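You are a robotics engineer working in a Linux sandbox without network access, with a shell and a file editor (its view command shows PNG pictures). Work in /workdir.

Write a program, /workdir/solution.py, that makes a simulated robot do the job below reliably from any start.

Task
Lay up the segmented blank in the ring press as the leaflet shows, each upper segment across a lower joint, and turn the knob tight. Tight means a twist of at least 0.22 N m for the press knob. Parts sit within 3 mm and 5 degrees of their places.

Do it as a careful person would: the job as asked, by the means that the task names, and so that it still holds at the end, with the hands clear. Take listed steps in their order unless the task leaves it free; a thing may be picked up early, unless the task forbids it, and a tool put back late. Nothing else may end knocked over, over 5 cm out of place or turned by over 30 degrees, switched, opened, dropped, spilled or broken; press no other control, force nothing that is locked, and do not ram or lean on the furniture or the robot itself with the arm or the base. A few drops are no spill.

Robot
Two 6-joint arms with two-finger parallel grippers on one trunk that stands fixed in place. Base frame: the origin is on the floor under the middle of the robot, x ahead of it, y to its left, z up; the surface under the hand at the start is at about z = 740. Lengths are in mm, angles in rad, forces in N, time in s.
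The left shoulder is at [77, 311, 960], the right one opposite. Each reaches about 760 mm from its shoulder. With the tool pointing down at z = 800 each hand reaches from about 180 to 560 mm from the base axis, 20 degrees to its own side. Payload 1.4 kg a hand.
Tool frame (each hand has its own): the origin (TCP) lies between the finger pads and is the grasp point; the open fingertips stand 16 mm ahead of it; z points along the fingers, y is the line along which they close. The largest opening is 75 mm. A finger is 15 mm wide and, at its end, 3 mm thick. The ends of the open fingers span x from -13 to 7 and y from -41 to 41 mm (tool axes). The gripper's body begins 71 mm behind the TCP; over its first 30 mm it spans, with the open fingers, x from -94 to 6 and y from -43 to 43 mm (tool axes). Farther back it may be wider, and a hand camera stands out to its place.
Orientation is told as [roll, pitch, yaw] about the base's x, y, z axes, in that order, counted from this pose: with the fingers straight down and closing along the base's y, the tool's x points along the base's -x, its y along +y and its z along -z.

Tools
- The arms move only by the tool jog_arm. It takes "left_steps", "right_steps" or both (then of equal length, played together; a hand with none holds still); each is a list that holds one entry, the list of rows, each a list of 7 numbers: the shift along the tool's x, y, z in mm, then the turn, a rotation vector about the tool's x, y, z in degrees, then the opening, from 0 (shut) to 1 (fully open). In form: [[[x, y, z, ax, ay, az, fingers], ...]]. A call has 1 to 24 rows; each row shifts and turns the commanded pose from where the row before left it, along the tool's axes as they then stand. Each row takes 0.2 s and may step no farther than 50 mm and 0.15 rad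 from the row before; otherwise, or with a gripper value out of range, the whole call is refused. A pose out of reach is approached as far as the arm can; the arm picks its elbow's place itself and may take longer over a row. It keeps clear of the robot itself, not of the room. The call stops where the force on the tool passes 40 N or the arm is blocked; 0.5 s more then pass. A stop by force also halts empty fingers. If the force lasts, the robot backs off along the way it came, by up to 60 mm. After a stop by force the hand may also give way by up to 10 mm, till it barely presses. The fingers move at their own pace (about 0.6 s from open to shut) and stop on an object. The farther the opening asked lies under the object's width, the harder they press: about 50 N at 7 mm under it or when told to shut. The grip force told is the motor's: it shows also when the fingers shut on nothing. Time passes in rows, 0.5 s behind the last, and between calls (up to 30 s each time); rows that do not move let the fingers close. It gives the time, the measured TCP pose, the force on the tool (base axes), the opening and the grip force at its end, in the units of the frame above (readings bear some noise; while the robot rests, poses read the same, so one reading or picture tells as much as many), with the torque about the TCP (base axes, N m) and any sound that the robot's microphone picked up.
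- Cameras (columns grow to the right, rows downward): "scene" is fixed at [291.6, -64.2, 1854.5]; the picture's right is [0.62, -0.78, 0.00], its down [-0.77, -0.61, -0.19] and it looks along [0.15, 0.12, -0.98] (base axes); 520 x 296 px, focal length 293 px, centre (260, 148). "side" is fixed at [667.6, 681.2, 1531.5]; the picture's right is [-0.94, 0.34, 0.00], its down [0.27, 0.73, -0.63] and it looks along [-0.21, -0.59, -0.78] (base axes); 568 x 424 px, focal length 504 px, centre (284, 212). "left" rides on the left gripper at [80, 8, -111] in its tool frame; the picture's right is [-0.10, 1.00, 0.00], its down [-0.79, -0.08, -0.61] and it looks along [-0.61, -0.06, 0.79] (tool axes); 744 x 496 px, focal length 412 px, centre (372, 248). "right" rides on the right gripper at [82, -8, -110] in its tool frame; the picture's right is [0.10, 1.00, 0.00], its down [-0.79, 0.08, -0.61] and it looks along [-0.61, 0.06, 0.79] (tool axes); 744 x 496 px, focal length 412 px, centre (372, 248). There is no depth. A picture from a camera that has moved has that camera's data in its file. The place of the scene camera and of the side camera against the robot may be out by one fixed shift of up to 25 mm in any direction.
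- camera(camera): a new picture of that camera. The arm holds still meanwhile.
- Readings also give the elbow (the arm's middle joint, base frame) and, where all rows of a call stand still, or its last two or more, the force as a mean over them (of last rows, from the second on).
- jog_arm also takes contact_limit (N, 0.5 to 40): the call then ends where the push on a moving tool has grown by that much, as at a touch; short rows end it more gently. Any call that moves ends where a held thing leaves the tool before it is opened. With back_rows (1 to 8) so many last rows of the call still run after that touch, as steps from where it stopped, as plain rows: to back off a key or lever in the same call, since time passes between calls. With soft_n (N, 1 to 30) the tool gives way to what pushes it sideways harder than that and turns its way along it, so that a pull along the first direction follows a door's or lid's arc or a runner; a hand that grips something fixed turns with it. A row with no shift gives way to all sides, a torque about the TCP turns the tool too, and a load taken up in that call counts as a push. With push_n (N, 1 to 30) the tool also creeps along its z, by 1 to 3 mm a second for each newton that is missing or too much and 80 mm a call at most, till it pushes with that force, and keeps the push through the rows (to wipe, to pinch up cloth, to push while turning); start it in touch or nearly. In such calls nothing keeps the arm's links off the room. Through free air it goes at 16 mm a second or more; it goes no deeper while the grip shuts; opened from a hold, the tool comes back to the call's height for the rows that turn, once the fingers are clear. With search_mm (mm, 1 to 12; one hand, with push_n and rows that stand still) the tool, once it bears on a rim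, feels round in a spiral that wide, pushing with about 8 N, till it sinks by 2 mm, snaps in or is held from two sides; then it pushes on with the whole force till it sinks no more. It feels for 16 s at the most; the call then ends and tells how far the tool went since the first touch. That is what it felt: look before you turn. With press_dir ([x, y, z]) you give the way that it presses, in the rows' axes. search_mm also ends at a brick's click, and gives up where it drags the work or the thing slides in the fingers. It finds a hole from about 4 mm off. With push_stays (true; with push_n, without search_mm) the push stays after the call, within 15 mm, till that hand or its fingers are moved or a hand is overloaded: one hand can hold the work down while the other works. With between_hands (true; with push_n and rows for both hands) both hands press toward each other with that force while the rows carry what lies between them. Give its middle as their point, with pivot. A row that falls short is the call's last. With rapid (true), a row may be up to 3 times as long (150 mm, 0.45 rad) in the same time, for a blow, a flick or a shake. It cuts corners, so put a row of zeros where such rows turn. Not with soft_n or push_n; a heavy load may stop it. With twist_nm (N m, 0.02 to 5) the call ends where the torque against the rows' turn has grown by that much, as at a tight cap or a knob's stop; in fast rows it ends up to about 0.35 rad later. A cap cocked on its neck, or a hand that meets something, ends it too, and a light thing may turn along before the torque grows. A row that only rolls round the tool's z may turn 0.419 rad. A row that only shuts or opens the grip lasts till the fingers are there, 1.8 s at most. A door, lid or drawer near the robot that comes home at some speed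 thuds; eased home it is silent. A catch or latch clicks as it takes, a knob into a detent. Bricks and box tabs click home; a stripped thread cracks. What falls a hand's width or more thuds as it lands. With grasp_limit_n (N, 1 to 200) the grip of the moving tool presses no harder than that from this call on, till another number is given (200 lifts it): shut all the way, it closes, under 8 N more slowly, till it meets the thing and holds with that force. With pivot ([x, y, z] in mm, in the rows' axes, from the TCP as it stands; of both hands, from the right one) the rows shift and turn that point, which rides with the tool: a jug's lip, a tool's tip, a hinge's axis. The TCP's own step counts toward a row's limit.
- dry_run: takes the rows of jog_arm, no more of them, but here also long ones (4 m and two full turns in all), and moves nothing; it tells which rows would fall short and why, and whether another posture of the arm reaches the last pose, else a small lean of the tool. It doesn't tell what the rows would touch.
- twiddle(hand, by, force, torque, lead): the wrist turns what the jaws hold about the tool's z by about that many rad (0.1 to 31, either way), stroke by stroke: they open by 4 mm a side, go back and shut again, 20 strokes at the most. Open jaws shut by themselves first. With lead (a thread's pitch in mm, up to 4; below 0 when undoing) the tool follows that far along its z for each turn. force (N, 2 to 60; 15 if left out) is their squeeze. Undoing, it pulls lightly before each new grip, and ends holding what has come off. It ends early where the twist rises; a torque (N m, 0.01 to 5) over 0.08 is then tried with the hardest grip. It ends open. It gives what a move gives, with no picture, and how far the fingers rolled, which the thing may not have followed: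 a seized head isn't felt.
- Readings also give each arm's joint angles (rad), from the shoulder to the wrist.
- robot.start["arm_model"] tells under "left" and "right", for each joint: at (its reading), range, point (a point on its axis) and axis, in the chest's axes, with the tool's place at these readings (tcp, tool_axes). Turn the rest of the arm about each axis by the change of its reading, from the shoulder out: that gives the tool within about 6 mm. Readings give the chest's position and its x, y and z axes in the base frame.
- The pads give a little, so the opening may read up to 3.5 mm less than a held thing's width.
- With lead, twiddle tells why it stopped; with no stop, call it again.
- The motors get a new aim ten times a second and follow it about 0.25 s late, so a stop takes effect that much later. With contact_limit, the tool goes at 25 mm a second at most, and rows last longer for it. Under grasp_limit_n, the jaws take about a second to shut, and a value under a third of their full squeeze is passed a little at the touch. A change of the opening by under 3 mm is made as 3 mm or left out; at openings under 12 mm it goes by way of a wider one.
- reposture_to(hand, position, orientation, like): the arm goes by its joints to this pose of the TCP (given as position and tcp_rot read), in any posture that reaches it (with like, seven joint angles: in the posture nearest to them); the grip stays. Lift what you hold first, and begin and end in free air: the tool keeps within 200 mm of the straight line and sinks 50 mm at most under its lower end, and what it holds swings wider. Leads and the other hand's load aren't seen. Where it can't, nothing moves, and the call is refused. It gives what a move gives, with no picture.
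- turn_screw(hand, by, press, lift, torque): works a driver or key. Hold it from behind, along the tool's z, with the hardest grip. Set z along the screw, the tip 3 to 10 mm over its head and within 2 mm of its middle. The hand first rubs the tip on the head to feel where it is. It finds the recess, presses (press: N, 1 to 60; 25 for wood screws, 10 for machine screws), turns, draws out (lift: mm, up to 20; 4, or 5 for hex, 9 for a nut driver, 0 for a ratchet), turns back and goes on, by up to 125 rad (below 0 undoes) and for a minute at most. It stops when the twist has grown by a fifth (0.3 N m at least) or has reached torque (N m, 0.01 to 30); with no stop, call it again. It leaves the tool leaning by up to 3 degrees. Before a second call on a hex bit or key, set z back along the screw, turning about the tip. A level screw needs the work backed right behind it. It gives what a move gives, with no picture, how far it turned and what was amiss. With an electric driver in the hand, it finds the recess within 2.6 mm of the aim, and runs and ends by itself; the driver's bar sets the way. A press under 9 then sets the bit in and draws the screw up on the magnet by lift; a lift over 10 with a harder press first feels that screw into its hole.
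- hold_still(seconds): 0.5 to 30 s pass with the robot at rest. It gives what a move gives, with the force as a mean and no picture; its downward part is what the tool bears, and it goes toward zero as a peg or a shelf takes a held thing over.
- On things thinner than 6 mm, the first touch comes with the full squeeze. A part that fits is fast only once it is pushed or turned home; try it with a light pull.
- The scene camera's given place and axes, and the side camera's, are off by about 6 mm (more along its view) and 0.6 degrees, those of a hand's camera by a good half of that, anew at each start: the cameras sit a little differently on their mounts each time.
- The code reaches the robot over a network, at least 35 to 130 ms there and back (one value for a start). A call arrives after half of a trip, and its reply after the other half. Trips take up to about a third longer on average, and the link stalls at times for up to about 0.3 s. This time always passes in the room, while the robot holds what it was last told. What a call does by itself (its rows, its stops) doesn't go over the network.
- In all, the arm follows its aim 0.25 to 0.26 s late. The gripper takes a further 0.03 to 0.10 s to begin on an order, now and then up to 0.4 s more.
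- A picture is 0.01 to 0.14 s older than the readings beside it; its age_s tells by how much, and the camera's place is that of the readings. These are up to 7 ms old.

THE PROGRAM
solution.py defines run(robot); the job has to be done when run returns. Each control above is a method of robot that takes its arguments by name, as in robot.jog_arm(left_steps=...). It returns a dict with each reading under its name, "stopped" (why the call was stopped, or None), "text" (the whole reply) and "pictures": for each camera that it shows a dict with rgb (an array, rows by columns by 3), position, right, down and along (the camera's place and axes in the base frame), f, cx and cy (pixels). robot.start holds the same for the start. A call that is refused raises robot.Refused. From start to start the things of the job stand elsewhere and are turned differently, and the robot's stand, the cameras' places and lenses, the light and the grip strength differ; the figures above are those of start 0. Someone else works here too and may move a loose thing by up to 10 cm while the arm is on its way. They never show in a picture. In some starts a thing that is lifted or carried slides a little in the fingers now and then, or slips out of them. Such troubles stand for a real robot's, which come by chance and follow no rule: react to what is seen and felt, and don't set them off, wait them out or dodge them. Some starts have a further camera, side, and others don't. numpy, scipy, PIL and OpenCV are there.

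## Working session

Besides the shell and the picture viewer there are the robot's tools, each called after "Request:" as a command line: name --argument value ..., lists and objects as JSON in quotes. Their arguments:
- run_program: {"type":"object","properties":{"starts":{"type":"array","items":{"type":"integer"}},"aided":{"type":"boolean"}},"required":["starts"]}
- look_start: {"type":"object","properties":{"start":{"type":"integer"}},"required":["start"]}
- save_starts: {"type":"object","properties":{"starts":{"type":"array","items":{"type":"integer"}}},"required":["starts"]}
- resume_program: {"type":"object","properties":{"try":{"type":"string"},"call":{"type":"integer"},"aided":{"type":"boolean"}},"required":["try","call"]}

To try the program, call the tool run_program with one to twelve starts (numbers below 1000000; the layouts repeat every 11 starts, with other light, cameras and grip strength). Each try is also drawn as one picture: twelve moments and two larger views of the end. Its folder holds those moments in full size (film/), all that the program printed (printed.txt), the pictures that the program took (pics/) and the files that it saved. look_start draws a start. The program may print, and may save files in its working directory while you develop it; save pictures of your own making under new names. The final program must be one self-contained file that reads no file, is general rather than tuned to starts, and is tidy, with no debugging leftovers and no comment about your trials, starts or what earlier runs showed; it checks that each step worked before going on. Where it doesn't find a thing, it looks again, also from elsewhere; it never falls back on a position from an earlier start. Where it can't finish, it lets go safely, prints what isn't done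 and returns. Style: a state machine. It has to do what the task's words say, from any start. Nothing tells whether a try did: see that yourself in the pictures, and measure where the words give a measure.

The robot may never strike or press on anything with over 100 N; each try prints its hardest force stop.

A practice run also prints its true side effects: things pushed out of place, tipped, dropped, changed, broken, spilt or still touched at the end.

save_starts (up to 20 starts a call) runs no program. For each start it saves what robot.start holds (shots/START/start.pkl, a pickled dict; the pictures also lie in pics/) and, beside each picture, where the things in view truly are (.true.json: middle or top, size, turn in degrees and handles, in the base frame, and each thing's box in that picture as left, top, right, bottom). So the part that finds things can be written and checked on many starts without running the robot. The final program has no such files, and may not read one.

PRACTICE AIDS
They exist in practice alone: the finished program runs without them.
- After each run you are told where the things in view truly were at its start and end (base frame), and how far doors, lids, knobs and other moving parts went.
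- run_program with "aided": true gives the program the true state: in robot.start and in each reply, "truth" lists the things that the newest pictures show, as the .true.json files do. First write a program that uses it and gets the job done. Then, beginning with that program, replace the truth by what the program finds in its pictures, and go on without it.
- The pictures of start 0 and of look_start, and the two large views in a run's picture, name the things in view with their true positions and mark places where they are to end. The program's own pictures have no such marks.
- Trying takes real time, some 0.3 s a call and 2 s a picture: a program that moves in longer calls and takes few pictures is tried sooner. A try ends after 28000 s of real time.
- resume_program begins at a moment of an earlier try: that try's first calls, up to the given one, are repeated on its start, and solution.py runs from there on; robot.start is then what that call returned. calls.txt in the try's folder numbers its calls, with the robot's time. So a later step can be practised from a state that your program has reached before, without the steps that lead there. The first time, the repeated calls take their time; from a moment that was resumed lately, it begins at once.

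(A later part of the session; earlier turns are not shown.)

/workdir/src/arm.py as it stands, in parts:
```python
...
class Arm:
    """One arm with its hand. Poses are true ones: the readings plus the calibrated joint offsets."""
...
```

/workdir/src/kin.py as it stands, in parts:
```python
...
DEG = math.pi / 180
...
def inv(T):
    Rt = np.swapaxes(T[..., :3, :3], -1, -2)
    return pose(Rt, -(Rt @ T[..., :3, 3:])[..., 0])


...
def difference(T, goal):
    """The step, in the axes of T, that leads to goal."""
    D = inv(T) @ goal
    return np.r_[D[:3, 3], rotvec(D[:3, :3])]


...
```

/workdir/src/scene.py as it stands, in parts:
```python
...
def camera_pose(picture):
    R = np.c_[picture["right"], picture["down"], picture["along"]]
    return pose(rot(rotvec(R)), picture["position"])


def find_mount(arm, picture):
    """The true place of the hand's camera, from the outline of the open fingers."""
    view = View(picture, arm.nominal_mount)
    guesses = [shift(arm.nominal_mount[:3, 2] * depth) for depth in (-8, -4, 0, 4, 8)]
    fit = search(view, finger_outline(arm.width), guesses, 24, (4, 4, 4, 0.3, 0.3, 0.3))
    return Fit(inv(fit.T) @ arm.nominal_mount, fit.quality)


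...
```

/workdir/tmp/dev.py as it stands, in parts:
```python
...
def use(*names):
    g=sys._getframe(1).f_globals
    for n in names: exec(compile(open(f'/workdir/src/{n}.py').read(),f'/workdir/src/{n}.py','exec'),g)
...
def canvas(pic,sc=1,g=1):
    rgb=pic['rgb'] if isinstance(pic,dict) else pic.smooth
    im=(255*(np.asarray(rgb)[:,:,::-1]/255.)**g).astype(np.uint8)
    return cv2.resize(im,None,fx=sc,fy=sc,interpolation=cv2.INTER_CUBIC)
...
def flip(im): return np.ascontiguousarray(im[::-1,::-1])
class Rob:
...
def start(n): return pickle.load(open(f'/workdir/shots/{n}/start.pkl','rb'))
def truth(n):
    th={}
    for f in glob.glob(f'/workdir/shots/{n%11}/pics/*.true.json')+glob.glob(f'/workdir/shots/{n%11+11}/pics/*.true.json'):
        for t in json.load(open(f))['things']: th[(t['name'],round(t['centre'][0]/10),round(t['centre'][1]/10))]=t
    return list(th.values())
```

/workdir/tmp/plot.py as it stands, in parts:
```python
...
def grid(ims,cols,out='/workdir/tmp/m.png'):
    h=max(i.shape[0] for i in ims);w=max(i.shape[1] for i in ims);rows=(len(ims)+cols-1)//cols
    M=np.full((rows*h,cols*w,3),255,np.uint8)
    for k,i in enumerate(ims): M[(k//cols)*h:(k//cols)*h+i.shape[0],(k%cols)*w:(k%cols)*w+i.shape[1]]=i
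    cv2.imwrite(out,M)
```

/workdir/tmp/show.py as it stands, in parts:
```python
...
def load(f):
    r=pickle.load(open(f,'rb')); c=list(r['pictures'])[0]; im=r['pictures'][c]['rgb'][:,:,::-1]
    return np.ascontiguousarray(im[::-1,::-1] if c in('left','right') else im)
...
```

```bash
cd /workdir && cat tmp/dev.py tmp/mock.py tmp/c2.py; ls tmp runs
```

```text
import sys,os,pickle,glob,time,json
sys.path.insert(0,'/workdir/tmp')
from plot import panel,grid
def use(*names):
    g=sys._getframe(1).f_globals
    for n in names: exec(compile(open(f'/workdir/src/{n}.py').read(),f'/workdir/src/{n}.py','exec'),g)
import numpy as np,cv2
np.set_printoptions(precision=2,suppress=True,linewidth=200)
def canvas(pic,sc=1,g=1):
    rgb=pic['rgb'] if isinstance(pic,dict) else pic.smooth
    im=(255*(np.asarray(rgb)[:,:,::-1]/255.)**g).astype(np.uint8)
    return cv2.resize(im,None,fx=sc,fy=sc,interpolation=cv2.INTER_CUBIC)
def dots(im,uv,sc=1,col=(0,255,0),r=1):
    for p in np.reshape(uv,(-1,2)):
        if np.abs(p).max()<5000: cv2.circle(im,tuple(int(round(((x+.5)*sc-.5)*16)) for x in p),int(r*16*.8),col,-1,cv2.LINE_AA,4)
def flip(im): return np.ascontiguousarray(im[::-1,::-1])
class Rob:
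    def __init__(s,start): s.start=start
def start(n): return pickle.load(open(f'/workdir/shots/{n}/start.pkl','rb'))
def truth(n):
    th={}
    for f in glob.glob(f'/workdir/shots/{n%11}/pics/*.true.json')+glob.glob(f'/workdir/shots/{n%11+11}/pics/*.true.json'):
        for t in json.load(open(f))['things']: th[(t['name'],round(t['centre'][0]/10),round(t['centre'][1]/10))]=t
    return list(th.values())
import sys,pickle,runpy,os,numpy as np,math
sys.path.insert(0,'/workdir/src')
from kin import *
class Mock:
    class Refused(Exception): pass
    def __init__(s,n):
        s.start=pickle.load(open(f'/workdir/shots/{n}/start.pkl','rb'));s.t=0;s.calls=0;s.pics=0
        s.K={'left':Kinematics(1),'right':Kinematics(-1)};s.T={};s.w={};s.q={}
        for h in s.K:
            e=s.start[h+'_tcp_rot'];s.T[h]=pose(about(2,e[2])@about(1,e[1])@about(0,e[0])@TOOL_DOWN,s.start[h+'_position']);s.w[h]=75
    def reply(s):
        r=dict(stopped=None,text='',time=s.t,pictures={});s.calls+=1
        for h,k in s.K.items():
            q=k.inverse(s.T[h]);e=Rotation.from_matrix(s.T[h][:3,:3]@TOOL_DOWN).as_euler('xyz')
            r.update({h+'_position':list(s.T[h][:3,3]),h+'_tcp_rot':list(e),h+'_wrist_force':[0,0,0],h+'_moment':[0,0,0],h+'_grip_width':s.w[h],h+'_finger_force':0,
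              h+'_joint angles':[-k.side*q[0],q[1],0,q[2],q[3],k.side*q[4]+math.pi/2,-k.side*q[5]]})
        return r
    def jog_arm(s,left_steps=None,right_steps=None,rapid=False,**kw):
        for h,st in (('left',left_steps),('right',right_steps)):
            if st is None: continue
            assert 1<=len(st[0])<=24;n=len(st[0]);f=3 if rapid else 1
            for row in st[0]:
                assert np.linalg.norm(row[:3])<=50*f and np.radians(np.linalg.norm(row[3:6]))<=.15*f and 0<=row[6]<=1,row
                s.T[h]=s.T[h]@pose(rot(np.radians(row[3:6])),row[:3]);s.w[h]=row[6]*75
                q=s.K[h].inverse(s.T[h])
                if s.K[h].ease(q)<0: print('MOCK: out of range',h,s.T[h][:3,3],q)
        s.t+=.2*n+.6
        return s.reply()
    def reposture_to(s,hand,position,orientation,like=None):
        e=orientation;s.T[hand]=pose(about(2,e[2])@about(1,e[1])@about(0,e[0])@TOOL_DOWN,position);return s.reply()
    def hold_still(s,seconds): s.t+=seconds;return s.reply()
    def camera(s,camera):
        s.pics+=1;return dict(stopped=None,text='',pictures={camera:s.start['pictures'][camera]})
if __name__=='__main__':
    os.makedirs('/tmp/mock',exist_ok=True);os.chdir('/tmp/mock')
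    for n in sys.argv[1:]:
        m=Mock(int(n));runpy.run_path('/workdir/solution.py')['run'](m);print('mock',n,'t',m.t,'calls',m.calls,'pics',m.pics)
import sys;sys.path.insert(0,'/workdir/tmp')
from dev import *
use('kin','vis')
from scipy.optimize import least_squares
D=pickle.load(open('/workdir/tmp/cal.pkl','rb'))
K={'left':Kinematics([60,300,960],1),'right':Kinematics([60,-300,960],-1)}
def grav(k,q):
    pts,R=k.chain(q);Rz=rot_z(q[0]);n=Rz[:,1]
    m=[(0.5*(pts[0]+pts[1]),1.2),(0.5*(pts[1]+pts[2]),1.2),(0.5*(pts[2]+pts[3]),.5),(pts[3]+R@[0,0,60.],1.0)]
    out=np.zeros(6)
    for j in (1,2,3):
        out[j]=sum(np.cross(c-pts[j-1],-UP*w*9.81e-3)@n for c,w in m[j-1:])
    ax=Rz@rot_y(q[1]+q[2]+q[3])@[-1,0,0]
    out[4]=np.cross(m[3][0]-pts[3],-UP*9.81e-3)@ax
    return out
for s in (0,2,5):
  for h in K:
    L=[l for l in D if l['start']==s and l['hand']==h];k=K[h]
    print('start',s,h)
    for l in L:
        l['true']=l['P']@inv(l['fit'])@l['Tcam'];l['mount']=inv(l['T'])@l['Tcam'];l['g']=grav(k,l['q'])
        Tt=l['true']@inv(l['mount']);qt=k.inverse(Tt)
        if s==0 and h=='left':print(' ',l['tag'],np.degrees(l['q']).round(),'dp',Tt[:3,3]-l['T'][:3,3],'dr',np.degrees(rotvec(Tt[:3,:3]@l['T'][:3,:3].T)),'dq',None if qt is None else np.degrees(qt-l['q']))
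    for name,use_ in (('off',(1,0,0)),('off+sag',(1,1,0)),('off+sag+lash',(1,1,1))):
        def res(x):
            out=[]
            for l in L:
                q=l['q']+np.radians(x[:6]+use_[1]*x[6:12]*l['g']+use_[2]*x[12:18]*np.clip((l['qc']-l['q'])/.005,-1,1))
                C=k.forward(q)@pose(rot(np.radians(x[21:24])),x[18:21])@l['mount']
                P=l['P']@pose(rot_z(math.radians(x[27])),x[24:27])
                e=difference(C@inv(l['Tcam'])@l['fit'],P);out+=[*e[:3],*np.degrees(e[3:])*4]
            return np.r_[out,x[:6]/5,x[6:12]/1,x[12:18]/.5,x[18:21]/4,x[21:24]/.4,x[24:28]/[.5,.5,.3,.5]]
        r=least_squares(res,np.zeros(28));e=r.fun[:6*len(L)].reshape(-1,6);x=r.x
        print('  ',name,'rms',np.sqrt((e**2).mean(0))/[1,1,1,4,4,4],'off',x[:6],*(['sag',x[7:11]] if use_[1] else []),*(['lash',x[12:18]] if use_[2] else []),*(['cam',x[18:24],'P',x[24:]] if use_==(1,1,0) else []))
runs:
002_start0
003_start0
004_start0
005_start0
005_start1
006_start0
007_start0
007_start2
007_start5
008_start0
008_start2
008_start5
009_start0
010_start0
010_start3
010_start7
011_start1
011_start4

tmp:
a3.py
c1.py
c2.py
cal.pkl
dev.py
e1.py
e2.py
e3.py
e4.py
e5.py
e6.py
e7.py
f1.py
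f2.py
g1.py
k0.py
k1.py
k2.py
kin_old.py
m.png
m2.png
mock.py
mont.py
p1.py
p2.py
p3.py
plot.py
r1.py
r2.py
show.py
t1.py
v1.py
v2.py
v3.py
v4.py
v5.py
```

```bash
cd /workdir && cat tmp/plot.py tmp/e7.py tmp/v5.py; ls start0/pics runs/009_start0 runs/008_start0 runs/011_start1; cat runs/011_start1/calls.txt | head -5
```

```text
import cv2,numpy as np
COL=[(200,0,0),(0,0,220),(0,150,0),(180,0,180),(0,150,200),(100,100,0),(0,0,0),(120,120,120)]
def panel(series,title='',w=500,h=360,line=True):
    im=np.full((h,w,3),255,np.uint8)
    X=np.concatenate([np.asarray(s[0],float) for s in series]);Y=np.concatenate([np.asarray(s[1],float) for s in series])
    x0,x1,y0,y1=X.min(),X.max()+1e-9,Y.min(),Y.max()+1e-9
    f=lambda x,y:(int(45+(x-x0)/(x1-x0)*(w-55)),int(h-22-(y-y0)/(y1-y0)*(h-42)))
    def ticks(a,b):
        st=10**np.floor(np.log10((b-a)/2));st*=[1,2,5,10][int(np.searchsorted([8,16,40],(b-a)/st))]
        return np.arange(np.ceil(a/st)*st,b,st)
    for t in ticks(x0,x1): cv2.line(im,f(t,y0),f(t,y1),(225,)*3);cv2.putText(im,'%g'%round(t,4),(f(t,y0)[0]-10,h-6),0,.38,(0,0,0))
    for t in ticks(y0,y1): cv2.line(im,f(x0,t),f(x1,t),(225,)*3);cv2.putText(im,'%g'%round(t,4),(2,f(x0,t)[1]+4),0,.38,(0,0,0))
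    for k,s in enumerate(series):
        p=[f(a,b) for a,b in zip(s[0],s[1])]
        for a in p: cv2.circle(im,a,2,COL[k%8],-1)
        if line:
            for a,b in zip(p,p[1:]): cv2.line(im,a,b,COL[k%8],1,cv2.LINE_AA)
    cv2.putText(im,title,(50,13),0,.45,(0,0,0))
    return im
def grid(ims,cols,out='/workdir/tmp/m.png'):
    h=max(i.shape[0] for i in ims);w=max(i.shape[1] for i in ims);rows=(len(ims)+cols-1)//cols
    M=np.full((rows*h,cols*w,3),255,np.uint8)
    for k,i in enumerate(ims): M[(k//cols)*h:(k//cols)*h+i.shape[0],(k%cols)*w:(k%cols)*w+i.shape[1]]=i
    cv2.imwrite(out,M)
import pickle, time
np.set_printoptions(precision=2, suppress=True, linewidth=200)
def run(robot):
    t0 = time.time()
    L, R = Arm(robot, 'left'), Arm(robot, 'right')
    rng = np.random.default_rng(int(robot.start['pictures']['scene']['position'][0]))
    log = []
    for A in (L, R):
        s = A.side
        for k in range(14):
            while True:
                T = tool_pose([rng.uniform(380, 640), s * rng.uniform(100, 330), 900], rng.uniform(-60, 60), rng.uniform(20, 45))
                if A.kin.ease(A.kin.inverse(T)) > 10 and A.kin.ease(A.kin.inverse(shift([0, 0, 30]) @ T)) > 10: break
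            up = shift([0, 0, 30]) @ T; rec = dict(arm=A.name)
            A.follow([A.kin.inverse(up)], opening=30); rec['transit'] = A.twist(A.T, up)
            n = 0
            while not A.settle(up, WORLD, (2, 2, 4, 2.5, 2.5, 2.5), 1) and n < 12: n += 1
            rec['n1'] = n + 1
            A.line(T); rec['line'] = A.twist(A.T, T)
            n = 0; tr = []
            while n < 15:
                q = A.q; m = A.misses(T, WORLD, (1, 1, 2, 2.5, 2.5, 2))
                if np.abs(m).max() < .75: break
                st = A.best_steps(m, A.weights(WORLD, (1, 1, 2, 2.5, 2.5, 2)) @ A.kin.jacobian(A.q)); th = A.threshold.copy(); A.tap(st); n += 1
                tr.append((m, st, A.q - q, th))
            rec['n2'] = n; rec['tr'] = tr
            q = A.q; A.grip(60); A.grip(30); rec['grip'] = A.twist(A.kin.forward(q), A.T)
            log.append(rec)
        print(A.name, [r['n1'] for r in log[-14:]], [r['n2'] for r in log[-14:]], 'lead', (A.lead / DEG).ravel())
        A.follow([A.kin.inverse(tool_pose([300, 400 * s, 980]))])
    pickle.dump(log, open('log.pkl', 'wb'))
    A = R; T = tool_pose([400, -300, 950], 0, 20); A.follow([A.kin.inverse(T)])
    r = robot.jog_arm(right_steps=[[[0, 10, 0, 0, 0, 0, .4]] * 6], contact_limit=0.5); print(r['stopped'], r['right_position'])
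    A.read(r); t = r['time']; A.regain(); print('regained', A.reading[:3, 3] - A.command[:3, 3], robot.hold_still(seconds=.5)['time'] - t)
    for y in (30, -30, 0):
        A.line(shift([0, y, 0]) @ T); print(A.twist(A.T, shift([0, y, 0]) @ T)[:3])
    print('real', time.time() - t0)
import sys;sys.path.insert(0,'/workdir/tmp')
from dev import *
use('kin','vis')
L=pickle.load(open('/workdir/runs/009_start0/log.pkl','rb'))
def crop(l,x0,y0,x1,y1,sc,g=.6):
    im=flip(canvas(View(l['pic'])))[y0:y1,x0:x1];im=(255*(im/255.)**g).astype(np.uint8);return cv2.resize(im,None,fx=sc,fy=sc,interpolation=cv2.INTER_CUBIC)
grid([crop(L[-2],30,235,240,385,3.5),crop(L[10],345,280,475,375,5.5,.45),crop(L[7],220,300,510,496,2.5,1),crop(L[11],480,65,660,195,4,.8)],2)
runs/008_start0:
cal.pkl
calls.txt
film
film.png
pics
printed.txt
solution.py

runs/009_start0:
calls.txt
film
film.png
log.pkl
pics
printed.txt
solution.py

runs/011_start1:
calls.txt
film
film.png
log.pkl
pics
printed.txt
solution.py

start0/pics:
000_left.json
000_left.png
000_right.json
000_right.png
000_scene.json
000_scene.png
000_side.json
000_side.png
1 4.0 s jog_arm
2 5.0 s jog_arm
3 7.4 s jog_arm
4 8.3 s jog_arm
5 9.5 s jog_arm
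```

View /workdir/start0/pics/000_side.png

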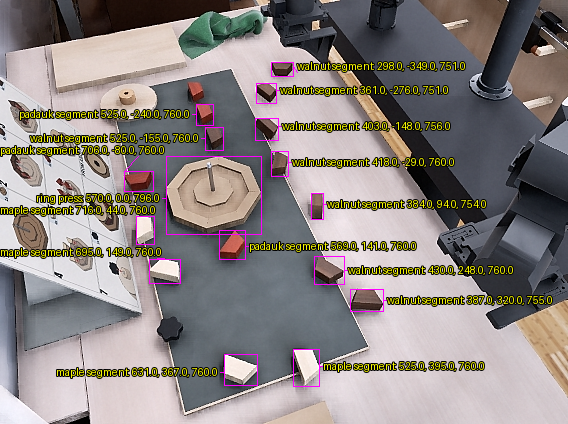

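View /workdir/start0/pics/000_scene.png

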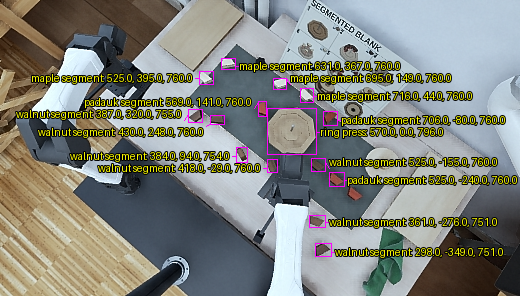

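```bash
cd /workdir && cat tmp/e5.py | head -60; python3 - <<'E'
import sys;sys.path.insert(0,'/workdir/tmp')
from dev import *
L=pickle.load(open('/workdir/runs/009_start0/log.pkl','rb'))
for i,l in enumerate(L): print(i,{k:(v if not hasattr(v,'shape') else v.shape) for k,v in l.items() if k!='pic'})
grid([flip(canvas(L[i]['pic'],.66,.8)) for i in range(4,12)],3)
E
```

```text
def settle(A, T, n=3):
    qt = A.kin.inverse(T); A.joint(T)
    for i in range(n):
        qc = A.kin.inverse(A.cmd); jplay(A, [qc + (qt - qfine(A)) * 0.8])
def run(robot):
    L, R = DArm(robot, 'left'), DArm(robot, 'right')
    log = []
    def pic(A, tag):
        r = robot.camera(camera=A.name)
        log.append(dict(hand=A.name, tag=tag, pic=r['pictures'][A.name], T=A.T, q=qfine(A), qc=A.kin.inverse(A.cmd), w=A.width, TL=L.T, TR=R.T))
        pickle.dump(log, open('log.pkl', 'wb'))
    R.joint(tool([330, -330, 1000], 0, 10))
    L.joint(tool([400, 160, 900], 0, 5), opening=0)
    R.joint(tool([400, -60, 1010], 80, 50)); pic(R, 'side')
    R.joint(tool([400, -10, 1000], 80, 45)); pic(R, 'side')
    L.joint(tool([400, 160, 900], 0, 5), opening=1); L.line(L.cmd); pic(R, 'side')
    L.joint(tool([400, 200, 900], 75, 0)); pic(R, 'front')
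    R.joint(tool([400, -160, 1010], 40, 35))
    R.joint(tool([330, -330, 1000], 0, 10))
    for T in (tool([560, -330, 880], -10, 15), tool([610, -300, 860], -40, 28), tool([610, -400, 860], 25, 28), tool([650, -350, 830], 0, 30)):
        R.joint(T, opening=1); pic(R, 'plate')
    R.joint(tool([330, -330, 1000], 0, 10))
    L.joint(tool([450, 300, 950], 0, 15), opening=1)
    for T in (tool([630, 240, 850], 25, 32), tool([660, 300, 830], -20, 35), tool([690, 275, 800], 0, 45)):
        L.joint(T); pic(L, 'knob')
    L.joint(tool([520, 130, 880], -20, 25), opening=0)
    settle(L, tool([520, 110, 800], -20, 25)); pic(L, 'push')
    settle(L, tool([500, 90, 772], -20, 25)); pic(L, 'push'); L.show('a')
    for i in range(6):
        L.line(pose(None, [10, -10, 0]) @ L.cmd); L.show('push')
    pic(L, 'push')
    L.line(pose(None, [-70, 70, 0]) @ L.cmd); L.joint(tool([500, 100, 900], -20, 25)); pic(L, 'push')
0 {'hand': 'right', 'tag': 'side', 'T': (4, 4), 'q': (6,), 'qc': (6,), 'w': 75.0, 'TL': (4, 4), 'TR': (4, 4)}
1 {'hand': 'right', 'tag': 'side', 'T': (4, 4), 'q': (6,), 'qc': (6,), 'w': 75.0, 'TL': (4, 4), 'TR': (4, 4)}
2 {'hand': 'right', 'tag': 'side', 'T': (4, 4), 'q': (6,), 'qc': (6,), 'w': 75.0, 'TL': (4, 4), 'TR': (4, 4)}
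3 {'hand': 'right', 'tag': 'front', 'T': (4, 4), 'q': (6,), 'qc': (6,), 'w': 75.0, 'TL': (4, 4), 'TR': (4, 4)}
4 {'hand': 'right', 'tag': 'plate', 'T': (4, 4), 'q': (6,), 'qc': (6,), 'w': 75.0, 'TL': (4, 4), 'TR': (4, 4)}
5 {'hand': 'right', 'tag': 'plate', 'T': (4, 4), 'q': (6,), 'qc': (6,), 'w': 75.0, 'TL': (4, 4), 'TR': (4, 4)}
6 {'hand': 'right', 'tag': 'plate', 'T': (4, 4), 'q': (6,), 'qc': (6,), 'w': 75.0, 'TL': (4, 4), 'TR': (4, 4)}
7 {'hand': 'right', 'tag': 'plate', 'T': (4, 4), 'q': (6,), 'qc': (6,), 'w': 75.0, 'TL': (4, 4), 'TR': (4, 4)}
8 {'hand': 'left', 'tag': 'knob', 'T': (4, 4), 'q': (6,), 'qc': (6,), 'w': 75.0, 'TL': (4, 4), 'TR': (4, 4)}
9 {'hand': 'left', 'tag': 'knob', 'T': (4, 4), 'q': (6,), 'qc': (6,), 'w': 75.0, 'TL': (4, 4), 'TR': (4, 4)}
10 {'hand': 'left', 'tag': 'knob', 'T': (4, 4), 'q': (6,), 'qc': (6,), 'w': 75.0, 'TL': (4, 4), 'TR': (4, 4)}
11 {'hand': 'left', 'tag': 'push', 'T': (4, 4), 'q': (6,), 'qc': (6,), 'w': 0.0, 'TL': (4, 4), 'TR': (4, 4)}
12 {'hand': 'left', 'tag': 'push', 'T': (4, 4), 'q': (6,), 'qc': (6,), 'w': 0.0, 'TL': (4, 4), 'TR': (4, 4)}
13 {'hand': 'left', 'tag': 'push', 'T': (4, 4), 'q': (6,), 'qc': (6,), 'w': 0.0, 'TL': (4, 4), 'TR': (4, 4)}
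14 {'hand': 'left', 'tag': 'push', 'T': (4, 4), 'q': (6,), 'qc': (6,), 'w': 0.0, 'TL': (4, 4), 'TR': (4, 4)}
```

View /workdir/tmp/m.png

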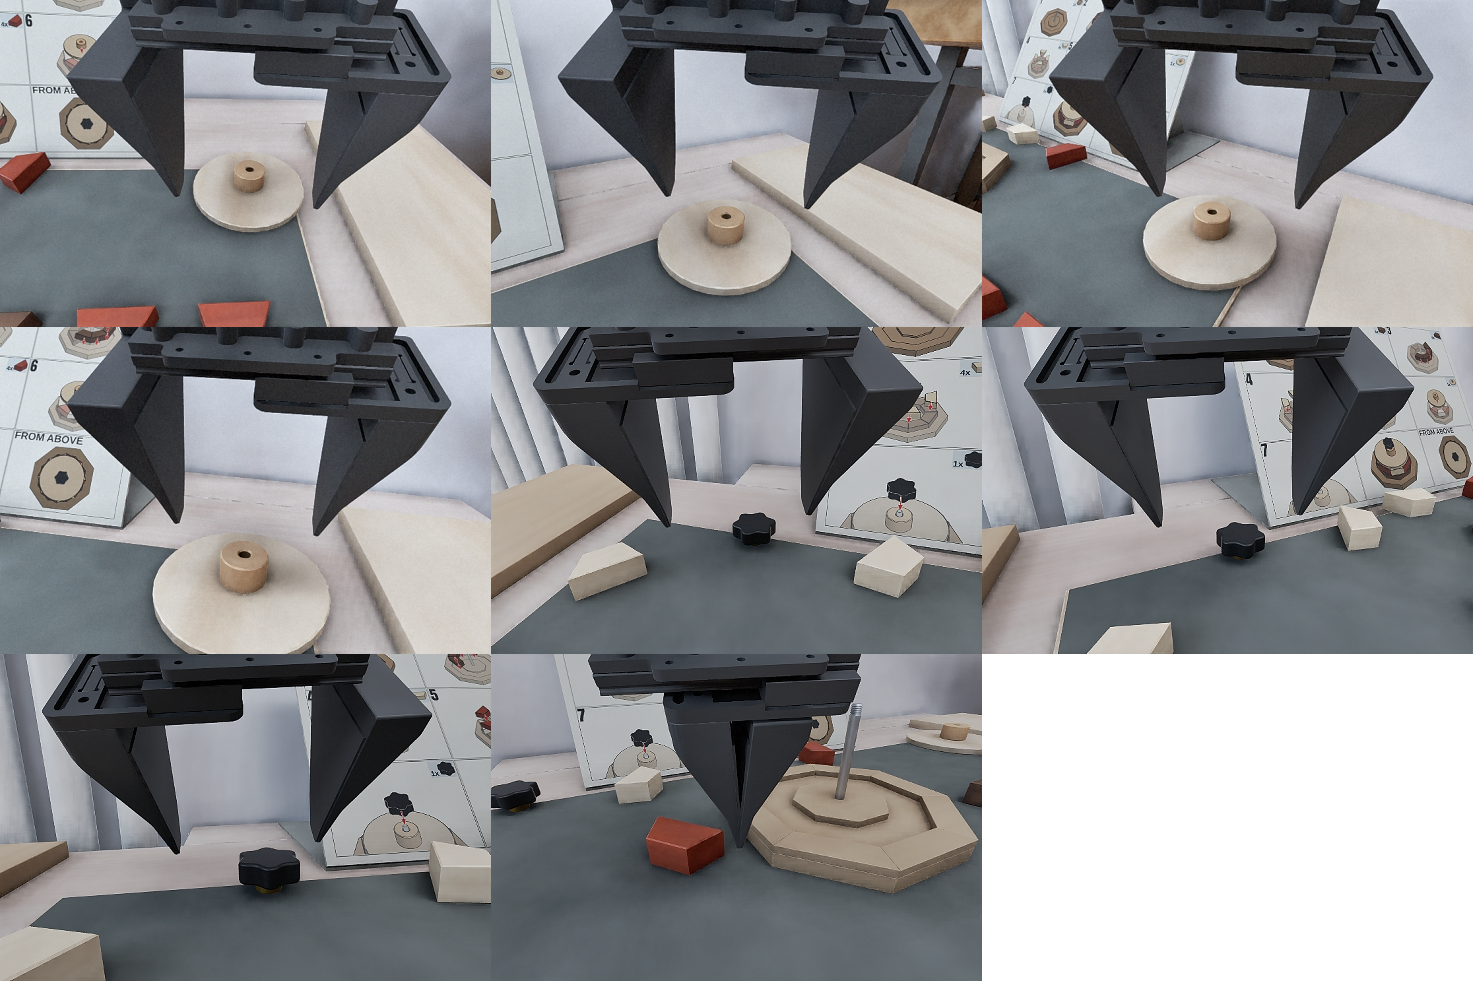

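```bash
cd /workdir && python3 - <<'E'
import sys;sys.path.insert(0,'/workdir/tmp')
from dev import *
use('kin','vis','shapes','arm','scene')
for n in (0,1,2,3):
    r=Rob(start(n))
    for h in ('left','right'):
        a=Arm(r,h);p=r.start['pictures'][h];g=inv(a.reading)@camera_pose(p);f=find_mount(a,p)
        d=difference(a.nominal_mount,g);e=difference(a.nominal_mount,f.T)
        print(n,h,d[:3],d[3:]/DEG,'|',e[:3],e[3:]/DEG,p['f'],p['rgb'].shape)
for n in range(11):
    t=truth(n);py=[x for x in t if 'press' in x['name']][0]['centre'][1]
    c=np.array([x['centre'] for x in t]);print(n,py,len(t),'x',c[:,0].min(),c[:,0].max(),'y-py',(c[:,1]-py).min(),(c[:,1]-py).max(),[ (round(a[0]),round(a[1]-py)) for a in c if abs(a[1]-py)>400])
print(t[1])
grid([canvas(start(n)['pictures']['scene'],1.4) for n in (1,2,3,8)],2)
E
```

```text
0 left [-0.45  0.12  0.61] [-0.06 -0.06 -0.09] | [ 1.06 -1.61 -4.38] [-0.11  0.01  0.03] 411.6 (496, 744, 3)
0 right [ 0.25 -1.43  0.6 ] [-0.06 -0.07 -0.05] | [ 1.06  3.7  -5.7 ] [ 0.03 -0.18 -0.24] 411.6 (496, 744, 3)
1 left [ 0.72 -0.26  0.1 ] [ 0.04  0.01 -0.05] | [1.57 0.04 0.21] [ 0.36 -0.18 -0.31] 411.6 (496, 744, 3)
1 right [ 0.17 -0.31 -0.43] [-0.    0.04 -0.05] | [-0.63 -0.9  -7.21] [ 0.14 -0.11 -0.18] 411.6 (496, 744, 3)
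2 left [0.25 0.63 0.56] [ 0.15 -0.15 -0.02] | [ 3.94 -0.56  2.84] [0.16 0.11 0.05] 411.6 (496, 744, 3)
2 right [ 0.59  0.57 -0.04] [ 0.11 -0.14  0.02] | [3.98 1.34 5.14] [-0.09  0.1   0.18] 411.6 (496, 744, 3)
3 left [ 0.45 -0.48 -0.23] [-0.08 -0.03  0.01] | [ 1.19 -1.53  3.64] [0.08 0.12 0.28] 411.6 (496, 744, 3)
3 right [ 0.17 -0.27 -0.33] [ 0.03 -0.05 -0.09] | [-0.8   1.13 -0.5 ] [ 0.31 -0.07 -0.12] 411.6 (496, 744, 3)
0 0.0 16 x 298.0 716.0 y-py -349.0 395.0 []
1 -40.0 16 x 345.0 703.0 y-py -406.0 397.0 [(466, -406)]
2 146.0 16 x 308.0 707.0 y-py -447.0 405.0 [(445, -447), (589, 405)]
3 150.0 16 x 307.0 711.0 y-py -407.0 370.0 [(444, -407)]
4 110.0 16 x 289.0 703.0 y-py -395.0 364.0 []
5 -50.0 16 x 284.0 707.0 y-py -384.0 408.0 [(482, 408)]
6 50.0 16 x 357.0 714.0 y-py -419.0 398.0 [(493, -419)]
7 -50.0 16 x 305.0 711.0 y-py -396.0 406.0 [(562, 406)]
8 -50.0 16 x 294.0 740.0 y-py -391.0 424.0 [(459, 424)]
9 0.0 16 x 298.0 714.0 y-py -253.0 395.0 []
10 50.0 16 x 307.0 705.0 y-py -438.0 388.0 [(460, -438)]
{'name': 'walnut segment', 'centre': [444.0, 99.0, 760.0], 'size': [54.0, 28.0, 22.0], 'yaw': 66.0, 'tilt': 0, 'foot_top_z': [749.0, 771.0], 'box': [0, 247, 60, 291]}
```

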